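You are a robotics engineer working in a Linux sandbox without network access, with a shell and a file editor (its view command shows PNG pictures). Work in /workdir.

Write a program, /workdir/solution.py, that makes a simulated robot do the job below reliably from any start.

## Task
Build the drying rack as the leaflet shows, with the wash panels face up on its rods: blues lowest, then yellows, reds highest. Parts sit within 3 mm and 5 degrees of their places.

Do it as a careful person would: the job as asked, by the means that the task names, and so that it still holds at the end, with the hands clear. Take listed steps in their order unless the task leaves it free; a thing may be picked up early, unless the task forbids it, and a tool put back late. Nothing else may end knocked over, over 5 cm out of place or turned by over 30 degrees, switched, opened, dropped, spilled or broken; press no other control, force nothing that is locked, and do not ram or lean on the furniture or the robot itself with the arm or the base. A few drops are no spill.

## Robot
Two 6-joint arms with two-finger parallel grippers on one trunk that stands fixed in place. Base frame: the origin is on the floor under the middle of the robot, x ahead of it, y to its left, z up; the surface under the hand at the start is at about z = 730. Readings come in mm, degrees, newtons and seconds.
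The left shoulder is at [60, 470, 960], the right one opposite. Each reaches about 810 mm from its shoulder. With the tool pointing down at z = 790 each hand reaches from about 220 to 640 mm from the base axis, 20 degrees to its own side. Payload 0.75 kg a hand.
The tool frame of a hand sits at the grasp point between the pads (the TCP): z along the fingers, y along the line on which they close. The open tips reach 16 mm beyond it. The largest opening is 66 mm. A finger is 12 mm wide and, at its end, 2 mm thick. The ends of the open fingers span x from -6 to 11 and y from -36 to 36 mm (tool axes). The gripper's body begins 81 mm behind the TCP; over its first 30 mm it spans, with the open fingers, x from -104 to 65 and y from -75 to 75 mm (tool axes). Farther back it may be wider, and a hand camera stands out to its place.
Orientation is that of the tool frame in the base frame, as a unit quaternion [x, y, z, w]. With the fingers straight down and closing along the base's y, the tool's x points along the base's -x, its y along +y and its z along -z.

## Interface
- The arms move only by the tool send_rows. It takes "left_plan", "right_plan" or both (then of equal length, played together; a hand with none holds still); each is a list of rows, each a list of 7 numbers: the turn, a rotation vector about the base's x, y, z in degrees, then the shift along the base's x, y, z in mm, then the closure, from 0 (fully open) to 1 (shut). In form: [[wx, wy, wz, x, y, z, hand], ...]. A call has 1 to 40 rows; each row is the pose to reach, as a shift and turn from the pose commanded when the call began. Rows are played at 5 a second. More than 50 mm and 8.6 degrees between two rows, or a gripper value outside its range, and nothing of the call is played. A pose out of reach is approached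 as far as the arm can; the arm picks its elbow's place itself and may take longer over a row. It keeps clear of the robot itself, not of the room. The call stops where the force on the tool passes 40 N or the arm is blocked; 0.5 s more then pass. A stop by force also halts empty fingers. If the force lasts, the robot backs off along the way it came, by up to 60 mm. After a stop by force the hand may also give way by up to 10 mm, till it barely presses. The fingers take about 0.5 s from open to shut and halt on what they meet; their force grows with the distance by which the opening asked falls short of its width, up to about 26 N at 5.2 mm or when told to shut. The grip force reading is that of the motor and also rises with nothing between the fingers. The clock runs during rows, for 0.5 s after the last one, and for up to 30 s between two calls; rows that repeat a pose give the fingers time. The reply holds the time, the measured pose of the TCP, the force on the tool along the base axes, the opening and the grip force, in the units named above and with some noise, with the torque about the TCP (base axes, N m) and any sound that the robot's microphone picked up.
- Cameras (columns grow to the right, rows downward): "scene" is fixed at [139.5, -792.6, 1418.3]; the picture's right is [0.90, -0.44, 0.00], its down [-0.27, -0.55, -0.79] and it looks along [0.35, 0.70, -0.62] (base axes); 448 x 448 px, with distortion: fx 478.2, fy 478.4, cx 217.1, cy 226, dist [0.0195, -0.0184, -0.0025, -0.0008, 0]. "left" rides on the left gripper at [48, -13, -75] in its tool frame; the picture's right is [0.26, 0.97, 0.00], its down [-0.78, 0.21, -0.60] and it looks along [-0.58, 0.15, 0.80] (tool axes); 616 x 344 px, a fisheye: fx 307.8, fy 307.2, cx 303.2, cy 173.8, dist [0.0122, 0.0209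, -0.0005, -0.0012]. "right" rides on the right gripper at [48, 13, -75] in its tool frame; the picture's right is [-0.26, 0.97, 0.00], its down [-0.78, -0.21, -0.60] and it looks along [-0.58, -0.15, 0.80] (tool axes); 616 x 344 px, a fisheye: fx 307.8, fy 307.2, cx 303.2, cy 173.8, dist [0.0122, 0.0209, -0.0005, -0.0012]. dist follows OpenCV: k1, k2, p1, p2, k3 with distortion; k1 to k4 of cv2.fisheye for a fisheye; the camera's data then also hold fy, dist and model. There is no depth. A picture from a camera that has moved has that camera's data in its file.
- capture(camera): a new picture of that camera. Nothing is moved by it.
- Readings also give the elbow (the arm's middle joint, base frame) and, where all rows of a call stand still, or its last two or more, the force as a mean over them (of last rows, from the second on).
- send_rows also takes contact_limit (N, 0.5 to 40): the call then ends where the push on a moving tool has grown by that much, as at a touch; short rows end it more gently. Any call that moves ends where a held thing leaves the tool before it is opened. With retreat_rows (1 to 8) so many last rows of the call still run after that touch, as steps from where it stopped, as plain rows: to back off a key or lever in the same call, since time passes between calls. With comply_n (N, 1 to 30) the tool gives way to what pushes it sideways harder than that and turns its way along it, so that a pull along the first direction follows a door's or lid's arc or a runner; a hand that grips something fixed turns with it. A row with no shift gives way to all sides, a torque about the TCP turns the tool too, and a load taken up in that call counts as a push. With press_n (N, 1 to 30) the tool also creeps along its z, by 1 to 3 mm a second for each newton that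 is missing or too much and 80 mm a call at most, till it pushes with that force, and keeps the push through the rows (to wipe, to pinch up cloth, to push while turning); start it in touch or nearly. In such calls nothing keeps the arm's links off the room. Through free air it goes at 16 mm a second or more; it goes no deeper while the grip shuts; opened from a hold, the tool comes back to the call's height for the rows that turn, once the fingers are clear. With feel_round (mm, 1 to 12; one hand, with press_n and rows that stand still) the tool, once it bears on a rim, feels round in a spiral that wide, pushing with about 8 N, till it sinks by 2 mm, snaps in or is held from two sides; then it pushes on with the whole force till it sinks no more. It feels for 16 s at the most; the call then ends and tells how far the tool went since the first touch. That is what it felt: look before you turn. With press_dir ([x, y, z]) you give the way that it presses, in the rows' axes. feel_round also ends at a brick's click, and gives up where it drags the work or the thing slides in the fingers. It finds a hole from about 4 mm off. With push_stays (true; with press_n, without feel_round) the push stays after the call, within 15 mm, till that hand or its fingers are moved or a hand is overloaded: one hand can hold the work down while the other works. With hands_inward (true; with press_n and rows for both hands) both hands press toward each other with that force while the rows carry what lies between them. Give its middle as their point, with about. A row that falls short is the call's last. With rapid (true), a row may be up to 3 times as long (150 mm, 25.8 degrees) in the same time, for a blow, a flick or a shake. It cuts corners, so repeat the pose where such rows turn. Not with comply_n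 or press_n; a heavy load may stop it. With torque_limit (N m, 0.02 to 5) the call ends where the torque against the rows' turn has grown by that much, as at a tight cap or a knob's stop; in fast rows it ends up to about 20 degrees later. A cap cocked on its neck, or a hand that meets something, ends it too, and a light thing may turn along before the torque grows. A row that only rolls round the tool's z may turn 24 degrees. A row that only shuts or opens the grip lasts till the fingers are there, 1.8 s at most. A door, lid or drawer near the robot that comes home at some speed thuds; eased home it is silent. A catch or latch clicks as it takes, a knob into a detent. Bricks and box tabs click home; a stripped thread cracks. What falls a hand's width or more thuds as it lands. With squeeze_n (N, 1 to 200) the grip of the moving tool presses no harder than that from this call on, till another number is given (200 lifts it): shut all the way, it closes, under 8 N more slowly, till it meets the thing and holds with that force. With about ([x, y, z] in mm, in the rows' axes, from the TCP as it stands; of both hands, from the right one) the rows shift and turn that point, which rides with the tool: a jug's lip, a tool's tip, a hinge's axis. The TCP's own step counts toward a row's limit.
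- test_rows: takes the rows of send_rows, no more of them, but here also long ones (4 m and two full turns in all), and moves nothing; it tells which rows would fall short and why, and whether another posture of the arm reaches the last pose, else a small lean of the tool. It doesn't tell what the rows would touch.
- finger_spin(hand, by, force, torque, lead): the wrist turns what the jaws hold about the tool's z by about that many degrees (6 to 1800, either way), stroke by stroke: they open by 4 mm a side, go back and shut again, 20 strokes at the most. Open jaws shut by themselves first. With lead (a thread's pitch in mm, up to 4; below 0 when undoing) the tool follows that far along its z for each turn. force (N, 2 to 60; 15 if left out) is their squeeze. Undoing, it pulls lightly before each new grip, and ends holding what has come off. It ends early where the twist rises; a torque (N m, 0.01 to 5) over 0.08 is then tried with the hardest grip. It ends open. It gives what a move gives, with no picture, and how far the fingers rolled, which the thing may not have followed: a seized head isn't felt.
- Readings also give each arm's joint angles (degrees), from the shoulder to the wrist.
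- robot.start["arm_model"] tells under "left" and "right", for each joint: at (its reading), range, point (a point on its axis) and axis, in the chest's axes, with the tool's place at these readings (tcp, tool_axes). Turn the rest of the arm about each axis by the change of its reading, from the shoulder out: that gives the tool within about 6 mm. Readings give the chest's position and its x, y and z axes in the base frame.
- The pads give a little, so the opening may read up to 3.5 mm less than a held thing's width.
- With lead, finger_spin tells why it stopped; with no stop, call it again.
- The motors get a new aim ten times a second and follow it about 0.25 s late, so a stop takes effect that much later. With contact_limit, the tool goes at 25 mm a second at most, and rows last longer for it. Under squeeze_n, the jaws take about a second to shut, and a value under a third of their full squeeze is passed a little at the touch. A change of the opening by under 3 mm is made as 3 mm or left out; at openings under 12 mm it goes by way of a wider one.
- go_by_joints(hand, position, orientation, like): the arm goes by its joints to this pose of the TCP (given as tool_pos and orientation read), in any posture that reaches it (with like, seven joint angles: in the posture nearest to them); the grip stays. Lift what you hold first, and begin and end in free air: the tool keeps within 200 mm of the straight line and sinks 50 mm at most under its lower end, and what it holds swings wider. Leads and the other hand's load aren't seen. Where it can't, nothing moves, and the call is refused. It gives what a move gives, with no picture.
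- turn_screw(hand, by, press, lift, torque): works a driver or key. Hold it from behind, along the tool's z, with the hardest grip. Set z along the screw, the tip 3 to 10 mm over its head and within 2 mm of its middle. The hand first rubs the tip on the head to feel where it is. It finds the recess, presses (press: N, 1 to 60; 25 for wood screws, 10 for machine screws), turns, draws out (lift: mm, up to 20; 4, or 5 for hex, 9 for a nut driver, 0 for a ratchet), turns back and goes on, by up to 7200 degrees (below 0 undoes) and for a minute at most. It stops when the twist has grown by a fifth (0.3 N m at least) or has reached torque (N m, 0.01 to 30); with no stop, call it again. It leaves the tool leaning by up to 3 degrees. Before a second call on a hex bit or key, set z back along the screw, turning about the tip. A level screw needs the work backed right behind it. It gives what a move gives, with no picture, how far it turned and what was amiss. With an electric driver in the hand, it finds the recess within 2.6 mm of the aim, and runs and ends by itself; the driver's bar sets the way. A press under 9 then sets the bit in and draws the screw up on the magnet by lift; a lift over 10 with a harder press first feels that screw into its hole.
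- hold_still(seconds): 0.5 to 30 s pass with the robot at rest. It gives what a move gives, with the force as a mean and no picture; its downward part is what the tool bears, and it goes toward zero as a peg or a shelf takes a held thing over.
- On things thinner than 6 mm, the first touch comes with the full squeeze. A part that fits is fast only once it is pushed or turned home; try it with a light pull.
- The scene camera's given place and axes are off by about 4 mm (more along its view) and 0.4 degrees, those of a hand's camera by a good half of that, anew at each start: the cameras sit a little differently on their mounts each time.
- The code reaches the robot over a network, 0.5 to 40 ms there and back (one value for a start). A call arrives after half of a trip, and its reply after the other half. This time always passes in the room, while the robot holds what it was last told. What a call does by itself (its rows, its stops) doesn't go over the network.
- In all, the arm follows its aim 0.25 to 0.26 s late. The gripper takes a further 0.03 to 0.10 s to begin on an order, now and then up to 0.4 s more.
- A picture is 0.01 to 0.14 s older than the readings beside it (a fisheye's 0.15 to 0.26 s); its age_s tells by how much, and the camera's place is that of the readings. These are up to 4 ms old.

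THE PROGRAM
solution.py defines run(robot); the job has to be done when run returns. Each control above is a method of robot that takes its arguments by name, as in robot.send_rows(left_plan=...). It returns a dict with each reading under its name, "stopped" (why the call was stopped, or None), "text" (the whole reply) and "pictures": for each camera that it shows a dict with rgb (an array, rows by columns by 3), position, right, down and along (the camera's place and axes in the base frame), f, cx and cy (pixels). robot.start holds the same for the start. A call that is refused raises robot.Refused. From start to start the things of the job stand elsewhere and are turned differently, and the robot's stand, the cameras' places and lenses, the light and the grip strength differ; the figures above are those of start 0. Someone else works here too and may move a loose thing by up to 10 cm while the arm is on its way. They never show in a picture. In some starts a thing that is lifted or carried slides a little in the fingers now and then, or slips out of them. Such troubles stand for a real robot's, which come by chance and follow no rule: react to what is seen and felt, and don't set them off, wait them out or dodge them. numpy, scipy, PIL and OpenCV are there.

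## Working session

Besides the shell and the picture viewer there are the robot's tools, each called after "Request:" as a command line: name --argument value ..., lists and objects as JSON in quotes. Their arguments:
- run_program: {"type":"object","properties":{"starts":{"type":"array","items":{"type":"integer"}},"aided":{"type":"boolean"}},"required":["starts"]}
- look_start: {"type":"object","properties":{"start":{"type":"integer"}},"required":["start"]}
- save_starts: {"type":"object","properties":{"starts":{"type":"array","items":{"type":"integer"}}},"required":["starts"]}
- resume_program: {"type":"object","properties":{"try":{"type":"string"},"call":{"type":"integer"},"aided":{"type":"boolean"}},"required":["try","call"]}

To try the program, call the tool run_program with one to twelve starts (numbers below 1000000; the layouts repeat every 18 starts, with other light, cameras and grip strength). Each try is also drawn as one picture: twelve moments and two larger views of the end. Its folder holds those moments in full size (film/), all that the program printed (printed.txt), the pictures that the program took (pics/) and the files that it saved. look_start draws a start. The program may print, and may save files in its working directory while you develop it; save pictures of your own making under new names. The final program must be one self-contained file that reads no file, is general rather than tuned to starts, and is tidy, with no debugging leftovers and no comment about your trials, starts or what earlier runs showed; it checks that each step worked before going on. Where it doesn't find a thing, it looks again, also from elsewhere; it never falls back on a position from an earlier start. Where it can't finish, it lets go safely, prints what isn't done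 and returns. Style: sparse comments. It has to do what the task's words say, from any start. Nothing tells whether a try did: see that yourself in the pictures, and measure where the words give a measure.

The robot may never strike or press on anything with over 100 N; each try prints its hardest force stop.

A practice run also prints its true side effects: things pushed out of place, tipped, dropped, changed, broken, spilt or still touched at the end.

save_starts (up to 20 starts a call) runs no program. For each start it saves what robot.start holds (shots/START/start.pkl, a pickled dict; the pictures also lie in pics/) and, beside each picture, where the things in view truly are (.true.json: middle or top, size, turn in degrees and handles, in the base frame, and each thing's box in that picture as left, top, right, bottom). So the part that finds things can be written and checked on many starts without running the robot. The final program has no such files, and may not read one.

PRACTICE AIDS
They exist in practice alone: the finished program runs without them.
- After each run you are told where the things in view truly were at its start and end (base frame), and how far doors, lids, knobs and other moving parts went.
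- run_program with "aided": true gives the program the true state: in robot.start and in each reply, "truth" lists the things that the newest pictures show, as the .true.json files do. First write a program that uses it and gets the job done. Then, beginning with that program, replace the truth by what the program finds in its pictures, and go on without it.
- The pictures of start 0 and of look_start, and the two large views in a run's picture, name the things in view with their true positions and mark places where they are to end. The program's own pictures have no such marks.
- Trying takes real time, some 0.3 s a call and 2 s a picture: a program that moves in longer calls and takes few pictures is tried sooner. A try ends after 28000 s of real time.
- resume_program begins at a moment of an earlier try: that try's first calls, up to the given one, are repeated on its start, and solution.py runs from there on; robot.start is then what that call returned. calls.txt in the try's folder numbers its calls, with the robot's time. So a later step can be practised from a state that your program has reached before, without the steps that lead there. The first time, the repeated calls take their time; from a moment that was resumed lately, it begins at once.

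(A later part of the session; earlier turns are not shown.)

```bash
cd /workdir && cat s/i_build.py
```

```text
# ---------------------------------------------------------------- the job

# Tool poses of the left hand for the first look: x, y, z, yaw, tilt, lean. The right hand mirrors them.
SURVEY = np.array([(340, 140, 970, 0, 0, 0), (420, 120, 930, 0, -18, 0), (430, 150, 930, -60, -5, 0),
                   (400, 70, 910, -10, 20, 15), (330, 170, 920, -90, -15, 0), (300, 60, 920, 20, -20, -15),
                   (320, 280, 920, 0, -22, 0), (480, 260, 920, -10, -20, 0), (400, 280, 920, 65, -5, 0),
                   (460, 440, 920, 0, -18, 0), (310, 460, 930, 10, -10, 10), (480, 430, 920, -75, 10, 0)])
PARK = np.array([300, 330, 970, 0, 0, 0])
# Per part: the height at which it enters its slot, the one below which it can be let go, and the axes without guidance.
ENTRY = {SIDE: PEG_HEIGHT + 2.5, CAP: PEG_HEIGHT + 2.5, ROD: NOTCH_DEPTH + 2, PANEL: 3.5}
LET_GO = {SIDE: 3, CAP: 3, ROD: 9, PANEL: 9}
LOOSE = {SIDE: np.zeros(3), CAP: np.zeros(3), ROD: Y, PANEL: X + Y}
# The soft arm lets parts land a little beyond its aim.
TRIM = np.array([-0.6, 0.3, 0])
DITHER = np.array([0 * X, 0 * X, -X, X, Y, -Y])


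def mirrored(arm, row):
    x, y, z, *turn = row * [1, arm.side, 1, arm.side, 1, arm.side]
    return hand_pose((x, y, z), *turn)


class Slot:
    """A place on the rack, in the base's frame."""

    def __init__(self, shape, x, y, z, yaw=0, colour=None, below=None):
        self.shape, self.local, self.colour, self.below = shape, pose((x, y, z), rot(Z * yaw)), colour, below

    def __str__(self):
        x, y, z = self.local[:3, 3]
        where = ('far' if x > 0 else 'near') if self.shape is ROD else 'left' if y > 0 else 'right'
        return f'the {where} {self.colour + " " if self.colour else ""}{self.shape.name}, {z:.0f} mm up'

    def takes(self, part):
        return part.shape is self.shape and part.colour == self.colour

    def miss(self, local):
        """How far a pose in the base's frame is from this place."""
        if self.shape is ROD:
            axis = local[:3, 0] * np.sign(local[1, 0])
            return np.r_[local[:3, 3] - self.local[:3, 3], angle(Y, axis) * unit(np.cross(Y, axis))]
        return min((gap(T, self.local) for T in local @ symmetries(self.shape)), key=lambda d: norm(d[3:]))

    def fits(self, local, leeway):
        miss = self.miss(local)
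        return (norm(miss[:3] * LOOSE[self.shape]) < leeway and norm(miss[:2]) < 4 and abs(miss[2]) < 2.2
                and norm(miss[3:5]) < 2 and abs(miss[5]) < leeway + 1)


def leaflet_steps():
    steps, stacks = [], [None, None]
    for level, colours in enumerate((('ultramarine', 'phthalo'), ('gamboge', 'lemon'), ('scarlet', 'rose'), None)):
        floor = BASE_HEIGHT + level * SIDE_HEIGHT
        stacks = [Slot(SIDE if colours else CAP, 0, y, floor, below=below) for y, below in zip((STACK_Y, -STACK_Y), stacks)]
        steps.append(stacks)
        if colours:
            axis = floor + SIDE_HEIGHT - NOTCH_DEPTH + ROD_RADIUS
            steps.append([Slot(ROD, x, 0, axis, 90) for x in (NOTCH_X, -NOTCH_X)])
            steps.append([Slot(PANEL, 0, y, axis + ROD_RADIUS, colour=c) for y, c in zip((PANEL_Y, -PANEL_Y), colours)])
    return steps


class Stuck(Exception):
    """The job can't go on."""


class Builder:
    def __init__(self, robot):
        self.arms = [Arm(robot, 'left', 1), Arm(robot, 'right', -1)]
        self.table, self.steps = Table(self.arms), leaflet_steps()
        self.slots = [slot for step in self.steps for slot in step]
        self.move, self.lost = None, []

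    # ------------------------------------------------------------ moving

    def outline(self, arm):
        hand = hand_points(round(arm.opening))
        return np.vstack([hand, apply(arm.load.local, arm.load.shape.skin)]) if arm.load else hand

    def above(self, arm, T, margin, points=None):
        """The lowest pose from T upward that keeps this margin."""
        room = self.table.terrain().room(T[None], self.outline(arm) if points is None else points)[0, margin]
        return arm.within_reach(raised(T, max(0, -room)))

    def travel(self, arm, T):
        """Up, across as low as is safe, and down; the other arm makes way first."""
        for other in self.arms:
            if other is not arm and norm(gap(other.meant, mirrored(other, PARK))) > 20:
                self.cross(other, mirrored(other, PARK))
        self.cross(arm, T)

    def cross(self, arm, T):
        start, terrain, points = arm.meant, self.table.terrain(), self.outline(arm)
        for extra in range(0, 200, 10):
            height = max(start[2, 3], T[2, 3]) + extra
            a, b = (arm.within_reach(raised(P, height - P[2, 3])) for P in (start, T))
            path = arm.arc(arm.joints(a), arm.joints(b), 10)
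            if terrain.room(np.array([arm.pose_at(q) for q in path]), points)[:, -1].min() >= 0 or height > 990:
                break
        up = arm.line(start, a, 25) + [arm.joints(a)] if height > start[2, 3] + 3 else []
        down = [path[-1]] + arm.line(b, T, 22) if height > T[2, 3] + 3 else []
        arm.play(up + arm.arc(arm.joints(a), path[-1], 30) + down + [arm.joints(T)] * 2)
        arm.learn()

    # ------------------------------------------------------------ looking

    def survey(self, rows):
        views = []
        for arm in self.arms:
            for row in rows:
                self.travel(arm, self.above(arm, mirrored(arm, row), -1))
                views.append(self.table.picture(arm))
        return views

    def look_at(self, point, earlier):
        """A picture of this point, from another direction than the earlier views."""
        terrain, found = self.table.terrain(), []
        seen_from = np.array([view.camera()[:3, 3] - point for view in earlier] or [-Z])
        for arm in [arm for arm in self.arms if arm.load] or self.arms:
            lens = LENS * [1, arm.side, 1]
            poses = np.array([hand_pose(point, yaw, tilt) @ pose(unit(lens) * far - lens)
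                              for yaw, tilt, far in grid(range(-120, 121, 30), (-28, -14, 0, 14), (190, 240, 290))])
            cost = arm.strain(poses) + np.where(terrain.room(poses, self.outline(arm))[:, -1] < 0, np.inf, 0)
            eyes = apply(poses, lens)[:, 0] - point
            cost += norm(eyes, axis=1) / 25 + angle(eyes, Z) / 15 + np.maximum(0, 40 - angle(eyes[:, None], seen_from).min(1)) / 3
            cost += norm(poses[:, :3, 3] - arm.T[:3, 3], axis=1) / 200
            found.append((cost.min(), arm, poses[cost.argmin()]))
        cost, arm, T = min(found, key=lambda entry: entry[0])
        if not np.isfinite(cost):
            return []
        self.travel(arm, T)
        return [self.look(arm)]

    def look(self, arm):
        view = self.table.picture(arm)
        self.table.align(view)
        log('  look', view.number, arm.name, view.slack, self.table.base.offset[[0, 1, 5]], *['%s%d/%d' % (t.shape.name[0], 100 * s @ c / c.sum(), c.sum()) for t in self.table.things for s, c in [support(t, [view], self.table.things)] if c.sum() > 20])  # dev
        VIEWS.append((view, [(t, t.local, t.holder) for t in self.table.things]))  # dev
        return view

    def take_stock(self):
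        table = self.table
        for attempt in range(3):
            views = self.survey(SURVEY + np.array([12, -12, 8, 8, 0, 0]) * attempt)
            if table.calibrate(views):
                break
        else:
            raise Stuck('the base was not found')
        doubtful = table.find_all(views, table.area())
        table.refine(views)
        table.find_leaflet(views)
        for arm in self.arms:
            arm.blur = 1.2
        for _ in range(2):
            for point in doubtful:
                views += self.look_at(point, views[-2:])
            doubtful = table.find_all(views, table.area())
        table.name_panels(views)
        table.note_stands()

    def search(self, shape, point):
        """Looks for a missing part at this point, then around it, then everywhere; says whether it turned up."""
        table, views, places = self.table, [], [point, point, point]
        log('search', shape.name, point)  # dev
        for turn, radius in enumerate((150, 230, 230, 1000)):
            area = np.clip(point[:2] + [[-radius], [radius]], *table.area())
            for place in places if turn < 3 else []:
                views += self.look_at(place, views)
            views += self.survey(SURVEY) if turn == 3 else []
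            if turn == 1:
                for part in self.near(point, loose_only=True):
                    if self.seen(part, views) is False:
                        self.lose(part)
            count = len(table.things)
            places = table.find(shape, views, area, table.rests(shape, area), True)[:2] if views else []
            SEARCHES.append((len(REC), shape, area, list(views), [(t.shape, t.T) for t in table.things[:count]]))  # dev
            for part in table.things[count:]:
                table.name_panels(views)
                self.inspect(part, [other for other in {*self.near(point), *self.near(part.middle)} if other is not part])
            if len(table.things) > count:
                return True
            places += [point * [1, 1, 0] + Z * MAT_Z + rot(Z * (a + 45 * turn)) @ X * 90 for a in (0, 120, 240)]
        return False

    def near(self, point, loose_only=False):
        """The parts around a point that a falling thing may have hit."""
        exposed = [] if loose_only else self.exposed()
        return [part for part in self.table.things[2:] if (part in exposed or not self.slot_of(part))
                and norm((apply(part.T, part.shape.skin) - point)[:, :2], axis=1).min() < 80]

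    def lose(self, part):
        self.table.things.remove(part)
        self.lost.append((part.shape, part.middle))

    def seen(self, part, views):
        """Refits a part if the views bear it out; None if they show too little of it."""
        start, things = part.local, self.table.things
        doubt = IN_NOTCH if part.shape is ROD and part.holder else RESTING
        if fit(part, [start], doubt, views, things).min() < 0.65:
            shifts = grid([0], (0, -2, 2, -4, 4), [0]) if doubt is IN_NOTCH else grid((0, -2, 2), (0, -2, 2), [0])
            fit(part, [shifted(start, d * doubt[:3]) for d in shifts], doubt, views, things)
        verdict = borne_out([part], views, things)
        if verdict and doubt is IN_NOTCH and support(part, views, things)[1][1] < 12:
            verdict = None
        log('  seen', part.shape.name, verdict, 100 * support(part, views, things)[0], support(part, views, things)[1], gap(part.local, start))  # dev
        if not verdict:
            part.local = start
        return verdict

    def check_base(self, views):
        """Finds the base again if it has been moved; says whether it was in its place."""
        table, fresh = self.table, []
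        if borne_out(table.rack(), views, table.things) is not False:
            return True
        log('base amiss')  # dev
        for turn in range(6):
            fresh += self.look_at(table.base.middle + rot(Z * 72 * turn) @ X * 70 * (turn > 0), fresh)
            if turn and table.find_base(fresh):
                return False
        raise Stuck('the base was lost')

    def inspect(self, part, neighbours=()):
        """Checks where a part is and that its neighbours have stayed, from more sides while there is doubt."""
        table, views, doubtful = self.table, [], [part, *neighbours]
        for turn in range(3):
            first, earlier = doubtful[0], list(views)
            for point in apply(first.T, [-100 * X, 100 * X]) if first.shape is ROD else [first.middle]:
                views += self.look_at(point, earlier)
            if not self.check_base(views):
                views = self.look_at(first.middle, [])
            if part.holder:
                table.align_to_rack(views, first)
            verdicts = {other: self.seen(other, views) for other in doubtful}
            doubtful = [other for other, verdict in verdicts.items() if verdict is False or other.holder and not self.slot_of(other)
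                        or verdict is None and (other is part or other.shape is ROD and part.shape is PANEL)]
            if not doubtful:
                return
        for other in doubtful:
            if verdicts[other] is False:
                self.lose(other)

    def measure_load(self, arm, view):
        """Refits the held part, which may have slid or swung between the pads."""
        part, pads, things = arm.load, pose(TIP - Z * 5), self.table.things
        if part.shape is ROD:
            return
        start, down = part.local, -arm.T[2, :3] * [1, 0, 1]
        shares = fit(part, [start], HELD, [view], things, (4, 3, 2))
        if shares[support(part, [view], things)[1] > 12].min(initial=1) < 0.72:
            starts = [pads @ pose(down * drop, rot(Y * pitch)) @ inv(pads) @ start
                      for drop, pitch in grid((0, 3, 6, 9, -3), (0, -5, 5, -11, 11))]
            shares = fit(part, [part.local] + starts, HELD, [view], things, (7, 5, 4, 3, 2))
            if borne_out([part], [view], things) is not True:
                part.local = start
        log('  in hand', 100 * shares, support(part, [view], self.table.things)[1], gap(part.local, start))  # dev

    # ------------------------------------------------------------ handling

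    def pick(self, move):
        arm, part, grasp = move.arm, move.part, move.grasp
        part.local = part.local @ move.symmetry
        self.travel(arm, self.above(arm, raised(part.T @ grasp.pose @ pose(Z * -25), 40), -1))
        before, view = part.T, self.look(arm)
        if not self.seen(part, [view]):
            self.inspect(part)
            if part not in self.table.things or norm(gap(part.T, before)) > 6:
                return False
        T = part.T @ grasp.pose
        arm.asked = grasp.opening
        top = apply(part.T, part.shape.body.reshape(-1, 3))[:, 2].max()
        hover = raised(T, max(self.above(arm, T, 3, hand_points(grasp.opening))[2, 3] - T[2, 3], top + 3 - apply(T, TIP)[0, 2]))
        self.travel(arm, raised(hover, 15))
        if self.reach_down(arm, hover, T, grasp.leeway):
            arm.grip(0, 5)
            log('  gripped', arm.opening, gap(T, arm.T))  # dev
        if not -4.5 < arm.opening - grasp.width < 2:
            self.release(arm, grasp.opening)
            return False
        # The pads centre the part and square it to the hand.
        contact = pose(apply(grasp.pose, TIP)[0])
        nominal = inv(grasp.pose) @ contact
        shift = gap(inv(arm.T) @ part.T @ contact, nominal) * [1, 0, 1, 0, 1, 0]
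        move.origin = arm.T, part.T
        part.holder, part.local, arm.load = arm, nudged(nominal, shift) @ inv(contact), part
        arm.slide(arm.within_reach(raised(arm.T, 30)), 8)
        return True

    def reach_down(self, arm, hover, T, tolerance):
        """Lowers the open fingers to T; says whether they got there."""
        lead = np.zeros(3)
        for attempt in range(4):
            arm.settle(shifted(hover, lead * [1, 1, 0]), 1.3 * tolerance)
            arm.slide(shifted(T, lead), 6)
            miss = gap(T, arm.T)[:3]
            log('  down', gap(T, arm.T))  # dev
            if norm(miss) < tolerance * (2.7 + 0.3 * attempt):
                return True
            lead = np.clip(lead + 0.7 * miss, -4, 4)
            arm.slide(hover, 8)
        return False

    def release(self, arm, opening):
        part, arm.load = arm.load, None
        if part:
            part.set(part.T)
            part.since = self.table.pictures + 1
        arm.grip(opening, 4)
        arm.slide(arm.within_reach(raised(arm.meant, 28)), 8)
        self.cross(arm, self.above(arm, arm.meant, -1, hand_points(WIDE)))
        arm.asked = WIDE

    def destination(self, move):
        """The poses of the tool and of the held part at its next place, and whether that is its slot."""
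        for berths in (False, True) if move.slot else (True,):
            cost, T, final = self.plan([move.part], move.slot, berths).put(move)
            if cost < (25 if move.direct else 9):
                break
        log('  to', final, cost, T[:3, 3])  # dev
        return (T @ inv(move.part.local), T, final) if np.isfinite(cost) else (*move.origin, False)

    def lower(self, arm, tool, entry, tolerance):
        """Sets the held part down with the tool at this pose."""
        self.travel(arm, raised(tool, entry + 15))
        arm.settle(raised(tool, entry), tolerance)
        if arm.load.shape is not PANEL:
            arm.press(3)

    def put(self, move):
        """Brings the held part to its slot, or to a berth: on the way, or if it won't go in."""
        arm, part, shape = move.arm, move.part, move.part.shape
        loose, lead, trim = LOOSE[shape], np.zeros(3), TRIM * np.maximum(LOOSE[shape], X)
        self.measure_load(arm, self.look(arm))
        for attempt in range(len(DITHER) + 1):
            move.slot = move.slot if attempt < len(DITHER) else None
            self.travel(arm, self.above(arm, self.destination(move)[0] @ pose(SIGHT * -100), -1))
            view = self.look(arm)
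            self.measure_load(arm, view)
            self.check_base([view])
            tool, T, final = self.destination(move)
            if not final:
                self.lower(arm, tool, min(ENTRY[shape], 6), 1.5)
                break
            self.lower(arm, shifted(tool, trim + lead + DITHER[attempt] * (1 - loose)), ENTRY[shape], 0.75)
            miss = gap(part.T, shifted(T, trim))
            log('  put', miss)  # dev
            if miss[2] < LET_GO[shape] and norm(miss[:3] * loose) < 0.9 + 0.15 * attempt:
                T = shifted(T, miss[:3] * loose)
                break
            lead -= 0.5 * miss[:3] * loose
            arm.slide(raised(tool, ENTRY[shape] + 15), 6)
        self.release(arm, move.grasp.opening)
        neighbours = self.exposed() if final else []
        part.set(T, self.table.base if final else None)
        part.leeway, part.tries = min(1.5 + 0.2 * part.tries, LEEWAY), part.tries + final
        self.inspect(part, [other for other in neighbours if other is not part])
        log('  placed', move.slot.miss(inv(self.table.base.T) @ part.T) if final else part.middle)  # dev

    def recover(self, arm, move):
        """After a stop: puts down what is still held, or finds what has fallen and checks what it may have hit."""
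        part, table = arm.load, self.table
        if part and arm.opening > move.grasp.width - 5:
            arm.slide(arm.within_reach(raised(arm.T, 30)), 8)
        else:
            self.release(arm, max(arm.opening, 30))
        if move and move.arm.load:
            self.put(move)
        elif part:
            floor = np.median(table.terrain(part).under(apply(part.T, part.shape.skin))[:, 0])
            part.set(raised(part.T, floor + 10 - part.middle[2]))
            self.lose(part)

    # ------------------------------------------------------------ deciding

    def slot_of(self, part):
        local = inv(self.table.base.T) @ part.T
        return next((slot for slot in self.slots if slot.takes(part) and slot.fits(local, part.leeway)), None)

    def filled(self):
        """The parts that sit in their slots, by slot."""
        slots = {self.slot_of(part): part for part in self.table.things[2:] if part.holder not in self.arms}
        return {slot: slots[slot] for slot in self.slots if slot in slots}

    def exposed(self):
        return list(self.filled().values())[-4:]

    def goal(self, slot):
        below = self.filled().get(slot.below)
        return below.T @ pose(Z * SIDE_HEIGHT) if below else self.table.base.T @ slot.local

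    def plan(self, parts, slot, with_berths):
        table, shape, berths = self.table, parts[0].shape, []
        terrain = table.terrain(parts[0] if slot and len(parts) == 1 else None)
        if with_berths:
            for R in (UPRIGHT, LYING) if shape is SIDE else (UPRIGHT,):
                berths += table.berths(shape, terrain, bool(slot), R)[::1 if R is UPRIGHT else 2]
            if slot and shape is PANEL:
                berths += table.perches(slot.local[2, 3], terrain)
            berths += [(self.goal(other), 0) for step in self.steps if slot in step and shape is ROD
                       for other in step if other is not slot and other not in self.filled()]
        if not berths and not slot:
            raise Stuck('no free place on the mat')
        return Plan(self.arms, shape, self.goal(slot) if slot else None, berths, terrain)

    def next_move(self, step):
        """The slot to work on and the parts that may go there; a stray part on the rack goes first."""
        table, filled = self.table, self.filled()
        for slot, part in filled.items():
            part.set(table.base.T @ nudged(slot.local, slot.miss(inv(table.base.T) @ part.T) * [1, 1, 0, 0, 0, 1]), table.base)
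            part.leeway = LEEWAY
        due = self.slots[:self.slots.index(step[-1]) + 1]
        strays = [part for part in table.things[2:] if table.on_rack(part) and self.slot_of(part) not in due]
        waiting = [slot for slot in step if slot not in filled]
        if strays:
            part = max(strays, key=lambda part: part.middle[2])
            free = [slot for slot in waiting if slot.takes(part) and not any(
                inside(apply(inv(self.goal(slot)) @ other.T, other.shape.skin), slot.shape.body, 2).any()
                for other in strays if other is not part)]
            return min(free, key=lambda slot: norm(self.goal(slot)[:3, 3] - part.middle), default=None), [part]
        slot = waiting[0]
        taken = [filled.get(other) for other in self.slots[:self.slots.index(slot)]]
        return slot, [part for part in table.things[2:] if slot.takes(part) and part not in taken]

    def choose(self, slot, parts, avoid):
        """The easiest move, if any, that brings one of these parts toward the slot, or with no slot out of the way."""
        parts = [part for part in parts if not self.table.pinned(part)]
        if not parts:
            return None
        for berths in (False, True) if slot else (True,):
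            plan = self.plan(parts, slot, berths)
            cost, move = min((plan.pick(part, self.table.terrain(part), avoid) for part in parts), key=lambda entry: entry[0])
            if cost < 16:
                break
        move.slot = slot
        log('plan', str(slot), cost, move.direct, move.arm.name, 'from', move.part.middle, 'grasp', gap(move.grasp.pose, pose(R=DOWN)), move.grasp.opening)  # dev
        return move if np.isfinite(cost) else None

    def make_room(self, parts, avoid):
        """A move that clears away something that hems these parts in."""
        movable = [other for other in self.table.things[2:] if not self.slot_of(other)] + self.exposed()[-1:]
        points = np.vstack([apply(part.T, part.shape.skin) for part in parts])
        distances = {other: norm(apply(other.T, other.shape.skin)[:, None] - points, axis=2).min()
                     for other in movable if other not in parts}
        for other in sorted(distances, key=distances.get)[:3]:
            if distances[other] < 60 and (move := self.choose(None, [other], avoid)):
                return move
        raise Stuck(f'a {parts[0].shape.name} is out of reach')

    def advance(self, step, avoid):
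        """Finds what is missing, or else makes one move."""
        if self.lost:
            shape, point = self.lost.pop(0)
            if len(self.table.parts(shape)) < PARTS[shape]:
                self.search(shape, point)
            return
        slot, parts = self.next_move(step)
        if not parts:
            if not self.search(slot.shape, self.table.base.middle):
                raise Stuck(f'a {slot.shape.name} was not found')
            return
        move = self.move = self.choose(slot, parts, avoid) or self.make_room(parts, avoid)
        avoid.append((move.arm, move.grasp))
        if self.pick(move):
            self.put(move)
            if norm(move.part.T[:3, 3] - move.origin[1][:3, 3]) > 8:
                avoid.clear()

    def build(self):
        self.take_stock()
        rounds, avoid, stopped = {}, [], None
        while step := next((step for step in self.steps if any(slot not in self.filled() for slot in step)), None):
            rounds[step[0]] = rounds.get(step[0], 0) + 1
            if rounds[step[0]] > 30:
                raise Stuck('the parts would not sit')
            try:
                if stopped:
                    self.recover(stopped, self.move)
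                    stopped = None
                else:
                    self.advance(step, avoid)
            except Halted as halt:
                stopped = halt.arm

    def finish(self):
        """Puts back what is still held, and takes the hands away."""
        for arm in self.arms:
            for attempt in range(3):
                try:
                    if arm.load and arm.opening > 3:
                        self.lower(arm, self.move.origin[0], 6, 2)
                    if arm.load:
                        self.release(arm, self.move.grasp.opening)
                    self.cross(arm, mirrored(arm, PARK))
                    break
                except Halted:
                    continue


def run(robot):
    builder = Builder(robot)
    try:
        builder.build()
    except (Stuck, Halted, robot.Refused) as reason:
        filled = builder.filled() if builder.table.base else {}
        print(f'Stopped: {reason}. Not in place:', '; '.join(str(slot) for slot in builder.slots if slot not in filled))
    builder.finish()
```

```bash
cd /workdir && cat s/a_geo.py s/b_kin.py s/c_shapes.py s/f_arm.py
```

```text
"""Builds the drying rack: looks the table over, then moves one part at a time and checks it."""
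import functools
import itertools

import cv2
import numpy as np
from scipy import fft
from scipy.optimize import linear_sum_assignment, linprog
from scipy.spatial.transform import Rotation

X, Y, Z = np.eye(3)
DOWN = np.diag([-1.0, 1.0, -1.0])
TABLE_Z = 730.0
norm = np.linalg.norm


# ---------------------------------------------------------------- geometry (mm, degrees)

def rot(vec):
    return Rotation.from_rotvec(vec, degrees=True).as_matrix()


def rotvec(R):
    return Rotation.from_matrix(R).as_rotvec(degrees=True)


def pose(p=(0, 0, 0), R=np.eye(3)):
    T = np.eye(4)
    T[:3, :3], T[:3, 3] = R, p
    return T


def inv(T):
    return pose(-T[:3, :3].T @ T[:3, 3], T[:3, :3].T)


def apply(T, P):
    return np.asarray(P, float) @ np.swapaxes(T[..., :3, :3], -1, -2) + T[..., None, :3, 3]


def unit(v):
    return v / np.maximum(norm(v, axis=-1, keepdims=True), 1e-9)


def angle(a, b):
    return np.degrees(np.arccos(np.clip((unit(a) * unit(b)).sum(-1), -1, 1)))


def shifted(T, d):
    T = T.copy()
    T[..., :3, 3] += d
    return T


def nudged(T, d):
    """T shifted by d[:3] and turned about its own origin by d[3:], in the outer axes."""
    return pose(T[:3, 3] + d[:3], rot(d[3:]) @ T[:3, :3])


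def raised(T, height):
    return shifted(T, Z * height)


def gap(A, B):
    """The nudge that takes B to A."""
    return np.r_[A[:3, 3] - B[:3, 3], rotvec(A[:3, :3] @ B[:3, :3].T)]


def grid(*axes):
    return np.stack(np.meshgrid(*axes, indexing='ij'), -1).reshape(-1, len(axes)).astype(float)


def span(low, high, step):
    return np.linspace(low, high, int(np.ceil(abs(high - low) / step)) + 1)


def wrapped(degrees):
    return (degrees + 180) % 360 - 180


def hand_pose(p, yaw=0, tilt=0, lean=0):
    return pose(p, rot(Z * yaw) @ rot(X * lean) @ rot(-Y * tilt) @ DOWN)


class Chain:
    """Kinematics of one arm, elbow up."""

    def __init__(self, model, chest):
        used = [j for j, axis in enumerate(model['axis']) if np.any(axis)]
        shoulder, elbow, wrist = np.array(model['point'])[used][[1, 2, 4]]
        self.range = np.array(model['range'])[used]
        self.shoulder = shoulder + chest
        self.upper, self.fore, self.hand = norm(elbow - shoulder), norm(wrist - elbow), norm(model['tcp'] - wrist)
        self.crook = model['at'][used[2]] - angle(elbow - shoulder, wrist - elbow)
        self.reach = self.upper + self.fore

    def links(self, q):
        turn, up, fore, roll, bend, spin = rot(
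            [Z * q[0], Y * (q[1] + self.crook), Y * (q[1] + q[2]), Z * q[3], Y * q[4], Z * q[5]])
        fore = turn @ fore
        R = fore @ roll @ bend @ spin
        elbow = self.shoulder + self.upper * (turn @ up)[:, 2]
        wrist = elbow + self.fore * fore[:, 2]
        axes = [Z, turn[:, 1], turn[:, 1], fore[:, 2], fore @ roll[:, 1], R[:, 2]]
        points = [self.shoulder, self.shoulder, elbow, wrist, wrist, wrist]
        return pose(wrist + self.hand * R[:, 2], R), np.array(axes), np.array(points)

    def forward(self, q):
        return self.links(q)[0]

    def jacobian(self, q, at):
        _, axes, points = self.links(q)
        return np.c_[np.radians(np.cross(axes, at - points)), axes].T

    def wrist(self, T):
        return T[..., :3, 3] - self.hand * T[..., :3, 2] - self.shoulder

    def solve(self, T):
        """Joint angles for one pose or many; beyond reach, those of the stretched arm."""
        w, a, b = self.wrist(T), self.upper, self.fore
        d = np.clip(norm(w, axis=-1), 50, self.reach - 0.01)
        turn = np.arctan2(w[..., 1], w[..., 0])
        slope = np.arctan2(np.hypot(w[..., 0], w[..., 1]), w[..., 2])
        up = slope - np.arccos((a * a + d * d - b * b) / (2 * a * d)) - np.radians(self.crook)
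        fore = slope + np.arccos((b * b + d * d - a * a) / (2 * b * d))
        F = Rotation.from_euler('ZY', np.c_[turn.ravel(), fore.ravel()]).as_matrix().reshape(*d.shape, 3, 3)
        R = np.swapaxes(F, -1, -2) @ T[..., :3, :3]
        return np.degrees(np.stack([turn, up, fore - up, np.arctan2(R[..., 1, 2], R[..., 0, 2]),
                                    np.arccos(np.clip(R[..., 2, 2], -1, 1)),
                                    np.arctan2(R[..., 2, 1], -R[..., 2, 0])], -1))


# ---------------------------------------------------------------- shapes: long along x, origin at the bottom (a rod: on its axis)

class Shape:
    """Boxes for hiding and collisions; edge samples (point, tangent, two face normals) for the pictures."""

    def __init__(self, name, boxes, edges=(), rounds=(), pegs=(), step=4.0, tone=0, slop=0.0, contrast=1.0):
        self.name, self.tone, self.slop, self.contrast = name, tone, slop, np.array(contrast)
        self.rounds = list(rounds) + list(pegs)
        self.body = np.array(boxes, float)
        self.boxes = np.array(list(boxes) + [(p - [r, r, 0], q + [r, r, 1.5]) for p, q, r in pegs], float)
        self.low, self.high = self.body[:, 0].min(0), self.body[:, 1].max(0)
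        self.middle, self.radius = (self.low + self.high) / 2, norm(self.high - self.low) / 2 + 6
        self.step = step
        self.samples = np.array([(point, unit(q - p), n1, n2) for p, q, n1, n2 in edges
                                 for point in along(p, q, step)]).reshape(-1, 4, 3)
        point, tangent, n1, n2 = self.samples.transpose(1, 0, 2)
        self.top = np.stack([point, tangent, n1 + n2 - Z])[:, point[:, 2] > self.high[2] - 0.01]
        self.corners = np.array([grid(*box.T) for box in self.boxes])

    def skin(self):
        return np.vstack([box_points(*box, 9) for box in self.boxes])

    def outline(self, eye):
        """Points, tangents and outward directions (zero at creases) of the edges that face the eye."""
        point, tangent, n1, n2 = self.samples.transpose(1, 0, 2)
        front1, front2 = ((eye - point) * n1).sum(1) > 0, ((eye - point) * n2).sum(1) > 0
        found = [np.stack([point, tangent, (n1 + n2) * (front1 != front2)[:, None]], 1)[front1 | front2]]
        for p, q, r in self.rounds:
            axis = unit(q - p)
            view = eye - p - axis * ((eye - p) @ axis)
            sine = min(r / (norm(view) + 1e-6), 0.99)
            points = along(p, q, self.step)
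            for side in (-1, 1):
                out = unit(view) * sine + side * np.cross(axis, unit(view)) * np.sqrt(1 - sine ** 2)
                found.append(np.stack(np.broadcast_arrays(points + r * out, axis, out), 1))
        return np.vstack(found).transpose(1, 0, 2)


def along(p, q, step):
    n = max(1, round(norm(q - p) / step))
    return p + (q - p) * ((np.arange(n) + 0.8) / (n + 0.6))[:, None]


def box_points(low, high, step):
    points = grid(*[span(a, b, step) for a, b in zip(low, high)])
    return points[((points == low) | (points == high)).any(1)]


def prism_edges(profile, half):
    """Edges of an anticlockwise x-z profile drawn out along y."""
    corners = np.insert(np.array(profile, float), 1, 0, axis=1)
    ends = np.roll(corners, -1, 0)
    normals = unit(np.cross(Y, ends - corners))
    edges = [(p + side * half * Y, q + side * half * Y, n, side * Y)
             for p, q, n in zip(corners, ends, normals) for side in (-1, 1)]
    return edges + [(p - half * Y, p + half * Y, n, m) for p, n, m in zip(corners, normals, np.roll(normals, 1, 0))]


def ring_edges(centre, axis, radius, count):
    spoke = unit(np.cross(axis, Y))
    corners = [centre + radius * rot(axis * a) @ spoke for a in np.linspace(0, 360, count + 1)]
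    return [(p, q, axis, unit(p + q - 2 * centre)) for p, q in zip(corners, corners[1:])]


def block(name, x, y, z, feet=0, marks=(), **more):
    edges = prism_edges([(-x, feet), (x, feet), (x, z), (-x, z)], y)
    return Shape(name, [((-x, -y, 0), (x, y, z))], edges + list(marks), **more)


def peg(x, y, z):
    return np.array([x, y, z]), np.array([x, y, z + PEG_HEIGHT - 1.5]), 4.0


def side_shape():
    top, floor, inner, outer = SIDE_HEIGHT, SIDE_HEIGHT - NOTCH_DEPTH, NOTCH_X - 5.5, NOTCH_X + 5.5
    right = [(65, 0), (65, top), (outer, top), (outer, floor), (inner, floor), (inner, top)]
    boxes = [((-65, -8, 0), (65, 8, floor))]
    boxes += [((a, -8, floor - 1), (b, 8, top)) for a, b in ((-65, -outer), (-inner, inner), (outer, 65))]
    return Shape('side', boxes, prism_edges(right + [(-x, z) for x, z in right[::-1]], 8),
                 pegs=[peg(x, 0, top) for x in (-PEG_X, PEG_X)])


def rod_shape():
    ends = [X * x for x in (-106, 106)]
    rims = ring_edges(ends[0], -X, 4.7, 24) + ring_edges(ends[1], X, 4.7, 24)
    return Shape('rod', [((-106, -4.3, -4.3), (106, 4.3, 4.3))], rims, rounds=[(*ends, 4.4)], slop=0.9, contrast=(0.75, 0.62))


def panel_shape():
    paint = np.insert([(-54.5, -22.4), (45.5, -22.4), (45.5, 22.4), (-54.5, 22.4)], 2, PANEL_HEIGHT, axis=1)
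    return block('panel', 58, 26, PANEL_HEIGHT, marks=[(p, q, Z, Z) for p, q in zip(paint, np.roll(paint, -1, 0))])


def toward_margin(points):
    """For points on the edges of a panel's face: the way to its white margin."""
    on_rim = (np.abs(points[:, :2]) > PANEL.high[:2] - 0.1).any(1)
    return points * [1, 1, 0] * (np.where(on_rim, -1, 1) * (points[:, 2] > PANEL_HEIGHT - 0.1))[:, None]


MAT_HEIGHT, BASE_HEIGHT, SIDE_HEIGHT, CAP_HEIGHT, PANEL_HEIGHT, PEG_HEIGHT = 12.0, 17.5, 36.0, 18.0, 3.0, 10.0
PEG_X, NOTCH_X, NOTCH_DEPTH, ROD_RADIUS, STACK_Y, PANEL_Y = 52.0, 28.0, 11.0, 5.0, 90.0, 36.0
MAT_Z = TABLE_Z + MAT_HEIGHT
MAT = block('mat', 164, 429, MAT_HEIGHT, step=10, tone=-1)
BASE = block('base', 70, 110, BASE_HEIGHT, feet=2, step=5, tone=1,
             pegs=[peg(x, y, BASE_HEIGHT) for x in (-PEG_X, PEG_X) for y in (-STACK_Y, STACK_Y)])
SIDE, ROD, PANEL, CAP = side_shape(), rod_shape(), panel_shape(), block('cap', 65, 8, CAP_HEIGHT)
LEAFLET_WIDTH, LEAFLET_LEAN = 420, 22.0
LEAFLET = Shape('leaflet', [((np.tan(np.radians(LEAFLET_LEAN)) * z - 12, -LEAFLET_WIDTH / 2 - 15, 0), (240, LEAFLET_WIDTH / 2 + 15, z))
                            for z in range(20, 300, 20)])
BODY = Shape('body', [((0, -700, 0), (183, 700, 841))])
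# What rods and panels first lie on, and how high it holds them.
STANDS = {ROD: (Shape('cradles', [((x - 7, -11, -11), (x + 7, 11, 0)) for x in (-80, 80)]), 6.5),
          PANEL: (Shape('bars', [((x - 5, -28, -10), (x + 5, 28, 0)) for x in (-38, 38)]), 10.0)}

# Cross-sections of a finger: z, x from, x to, and y from, y to beyond half the opening.
FINGER = np.array([(16.5, -2.5, 8.5, 0, 2), (-30, -19, 19, 3, 22.5), (-45, -25, 24, 4, 27.5),
                   (-58, -29, 30, 4.5, 30.5), (-76, -29, 29, 4.5, 32)])


def finger_points(opening, step, grow=0.0):
    """Points round each cross-section: finger, section, point, xyz."""
    z = span(FINGER[0, 0], FINGER[-1, 0], step)
    x0, x1, y0, y1 = [np.interp(-z, -FINGER[:, 0], FINGER[:, k])[:, None] + grow * (-1) ** k for k in range(1, 5)]
    u, v = np.array([p for p in grid(span(0, 1, 0.2), span(0, 1, 0.34)) if 0 in p or 1 in p]).T
    points = np.stack(np.broadcast_arrays(x0 + u * (x1 - x0), opening / 2 + y0 + v * (y1 - y0), z[:, None] + grow), -1)
    return np.stack([points, points * [1, -1, 1]])


@functools.lru_cache(None)
def hand_points(opening):
    fingers = finger_points(opening, 8).reshape(-1, 3)
    fingers = fingers[np.unique(np.round(fingers / [7, 5, 1]), axis=0, return_index=True)[1]]
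    tips = grid([-2.5, 3, 8.5], np.outer([-1, 1], [opening / 2, opening / 2 + 2]).ravel(), [TIP[2]])
    return np.vstack([tips, fingers, HAND_SKIN])


TIP, LENS, SIGHT = np.array([(3, 0, 16.5), (48, -13, -75), (-0.58, 0, 0.81)])
HAND = np.array([((-30, -76, -110), (30, 76, -72)), ((40, -25, -93), (66, 25, -69)),
                 ((-112, -22, -150), (-40, 22, -89)), ((-45, -45, -230), (45, 45, -110))], float)
HAND_SKIN = np.vstack([box_points(*box, step) for box, step in zip(HAND, (15, 13, 20, 30))])
# ---------------------------------------------------------------- the arms

WIDE = 66.0
LAG = np.array([0.25, 0.55, 0.45, 0.15, 0.2, 0.15])
SWING = np.array([1.0, 2.5, 2.0, 1.2, 1.2, 1.2])
PRESS_LEAD = 8.0


class Halted(Exception):
    """A move was stopped before its end."""

    def __init__(self, arm, reason):
        super().__init__(reason)
        self.arm = arm


class Arm:
    """One arm. All poses are true ones: the readings as corrected by the pictures."""

    def __init__(self, robot, name, side):
        self.robot, self.name, self.side = robot, name, side
        self.chain = Chain(robot.start['arm_model'][name], robot.start['chest position'])
        # Errors of the six joints, of the shoulder's place and of the camera's mount.
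        self.error, self.offset = np.zeros(15), np.zeros(15)
        self.doubt = np.repeat([1, 2.5, 4, 2, 0.25], [3, 3, 2, 4, 3])
        self.slack, self.blur, self.asked = np.zeros(6), 3.0, WIDE
        self.load = None
        self.note(robot.start)
        self.restart()

    def note(self, reply):
        R = Rotation.from_quat(reply[self.name + '_orientation']).as_matrix()
        self.q = self.chain.solve(pose(reply[self.name + '_tool_pos'], R))
        self.opening = reply[self.name + '_opening']

    def nudge(self, d):
        self.error = self.error + d

    def calibrated(self, q):
        return shifted(self.chain.forward(q + self.error[:6]), self.error[6:9])

    def mount_error(self):
        return pose(self.error[9:12], rot(self.error[12:]))

    def pose_at(self, q):
        return nudged(self.calibrated(q), self.slack)

    @property
    def T(self):
        return self.pose_at(self.q)

    @property
    def meant(self):
        return self.pose_at(self.goal)

    def joints(self, T):
        T = shifted(T, -self.slack[:3] - self.error[6:9])
        T[..., :3, :3] = rot(-self.slack[3:]) @ T[..., :3, :3]
        return self.chain.solve(T) - self.error[:6]

    def strain(self, T):
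        """The cost of holding the tool at these poses; infinite out of reach."""
        q, stretch = self.joints(T), norm(self.chain.wrist(shifted(T, -self.error[6:9])), axis=-1)
        room = np.minimum(q - self.chain.range[:, 0], self.chain.range[:, 1] - q).min(-1)
        fine = (room > 3) & (stretch < self.chain.reach - 8) & (stretch > 230) & (q[..., 4] > 12)
        cost = (np.maximum(stretch - 540, 0) / 32) ** 2 + (angle(T[..., :3, 2], -Z) / 25) ** 2
        cost += (q[..., 3] / 90) ** 2 + (np.maximum(30 - q[..., 4], 0) / 14) ** 2 + np.abs(q[..., 5] / 130) ** 3
        return np.where(fine, cost, np.inf)

    def within_reach(self, T):
        wrist = self.chain.wrist(shifted(T, -self.error[6:9]))
        spare = np.sqrt((self.chain.reach - 10) ** 2 - wrist[2] ** 2) - norm(wrist[:2])
        return shifted(T, unit(wrist * [1, 1, 0]) * min(spare, 0))

    def line(self, A, B, step):
        d = gap(B, A)
        count = int(max(norm(d[:3]), 5 * norm(d[3:])) / step) + 1
        return [self.joints(nudged(A, d * (k + 1) / count)) for k in range(count)]

    def arc(self, a, b, step):
        coarse = [self.chain.forward(q) for q in np.linspace(a, b, 7)]
        d = np.array([gap(A, B) for A, B in zip(coarse, coarse[1:])])
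        length = 6 * max(norm(d[:, :3], axis=1).max(), 5 * norm(d[:, 3:], axis=1).max())
        return list(np.linspace(a, b, int(max(length, 4 * np.abs(b - a).max()) / step) + 2)[1:])

    def play(self, path, **options):
        """Goes through the joint targets, leading each joint by its friction."""
        aims, origin = [], self.aim
        for q in path:
            self.way = np.where(np.abs(q - self.goal) > 0.01, np.sign(q - self.goal), self.way)
            last, self.goal, self.aim = self.aim, q, self.chain.forward(q + LAG * self.way)
            step = gap(self.aim, last)
            count = int(max(norm(step[:3]) / 48, norm(step[3:]) / 8.3)) + 1
            aims += [nudged(last, step * (k + 1) / count) for k in range(count)]
        for start in range(0, len(aims), 40):
            rows = [[*np.roll(gap(aim, origin), 3).tolist(), 1 - self.asked / WIDE] for aim in aims[start:start + 40]]
            reply = self.robot.send_rows(**{self.name + '_plan': rows}, **options)
            self.note(reply)
            origin = aims[start + len(rows) - 1]
            if reply['stopped']:
                self.restart()
                raise Halted(self, reply['stopped'])

    def restart(self):
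        """Takes the command to be where the arm is."""
        self.goal, self.aim, self.way = self.q, self.chain.forward(self.q), np.zeros(6)

    def learn(self, share=1.0):
        """After a move through free air: leads the next ones by what this one missed, and returns that."""
        miss = gap(self.meant, self.T)
        self.aim = nudged(self.aim, -share * miss)
        if norm(miss) > 25:
            self.restart()
        return miss

    def slide(self, T, step):
        self.play(self.line(self.meant, T, step) + [self.joints(T)])

    def settle(self, T, tolerance):
        """Comes down to a pose with every joint sliding, again and again until they happen to stick close to it."""
        q = self.joints(T)
        travel = self.joints(raised(T, -15)) - q
        start = q - np.where(travel < -0.01, -1, 1) * np.maximum(np.abs(travel), SWING)
        start -= travel * max(0, 1 - (self.pose_at(start) - T)[2, 3] / 15)
        held_up = 0
        for attempt in range(10):
            self.play(self.arc(self.goal, start, 15) + list(np.linspace(start, q, 7)) + [q] * 2)
            miss = self.learn(1 / min(attempt + 1, 3))
            log('  settle', miss)  # dev
            held_up = held_up + 1 if miss[2] < -2.5 or norm(miss) > 10 else 0
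            if norm(miss * [1, 1, 0.35, 0.5, 0.5, 1]) < tolerance * (1 + attempt / 8) or held_up == 3:
                break

    def press(self, force):
        """Sinks until the tool bears with this force."""
        start = self.T
        self.play([self.goal] * 14, press_n=force, press_dir=[0, 0, -1])
        sunk = start[2, 3] - self.T[2, 3]
        self.goal = self.joints(raised(self.meant, -sunk))
        self.aim = raised(self.aim, -sunk - PRESS_LEAD)

    def grip(self, opening, rows):
        self.asked = float(np.clip(opening, 0, WIDE))
        self.play([self.goal] * rows)
```

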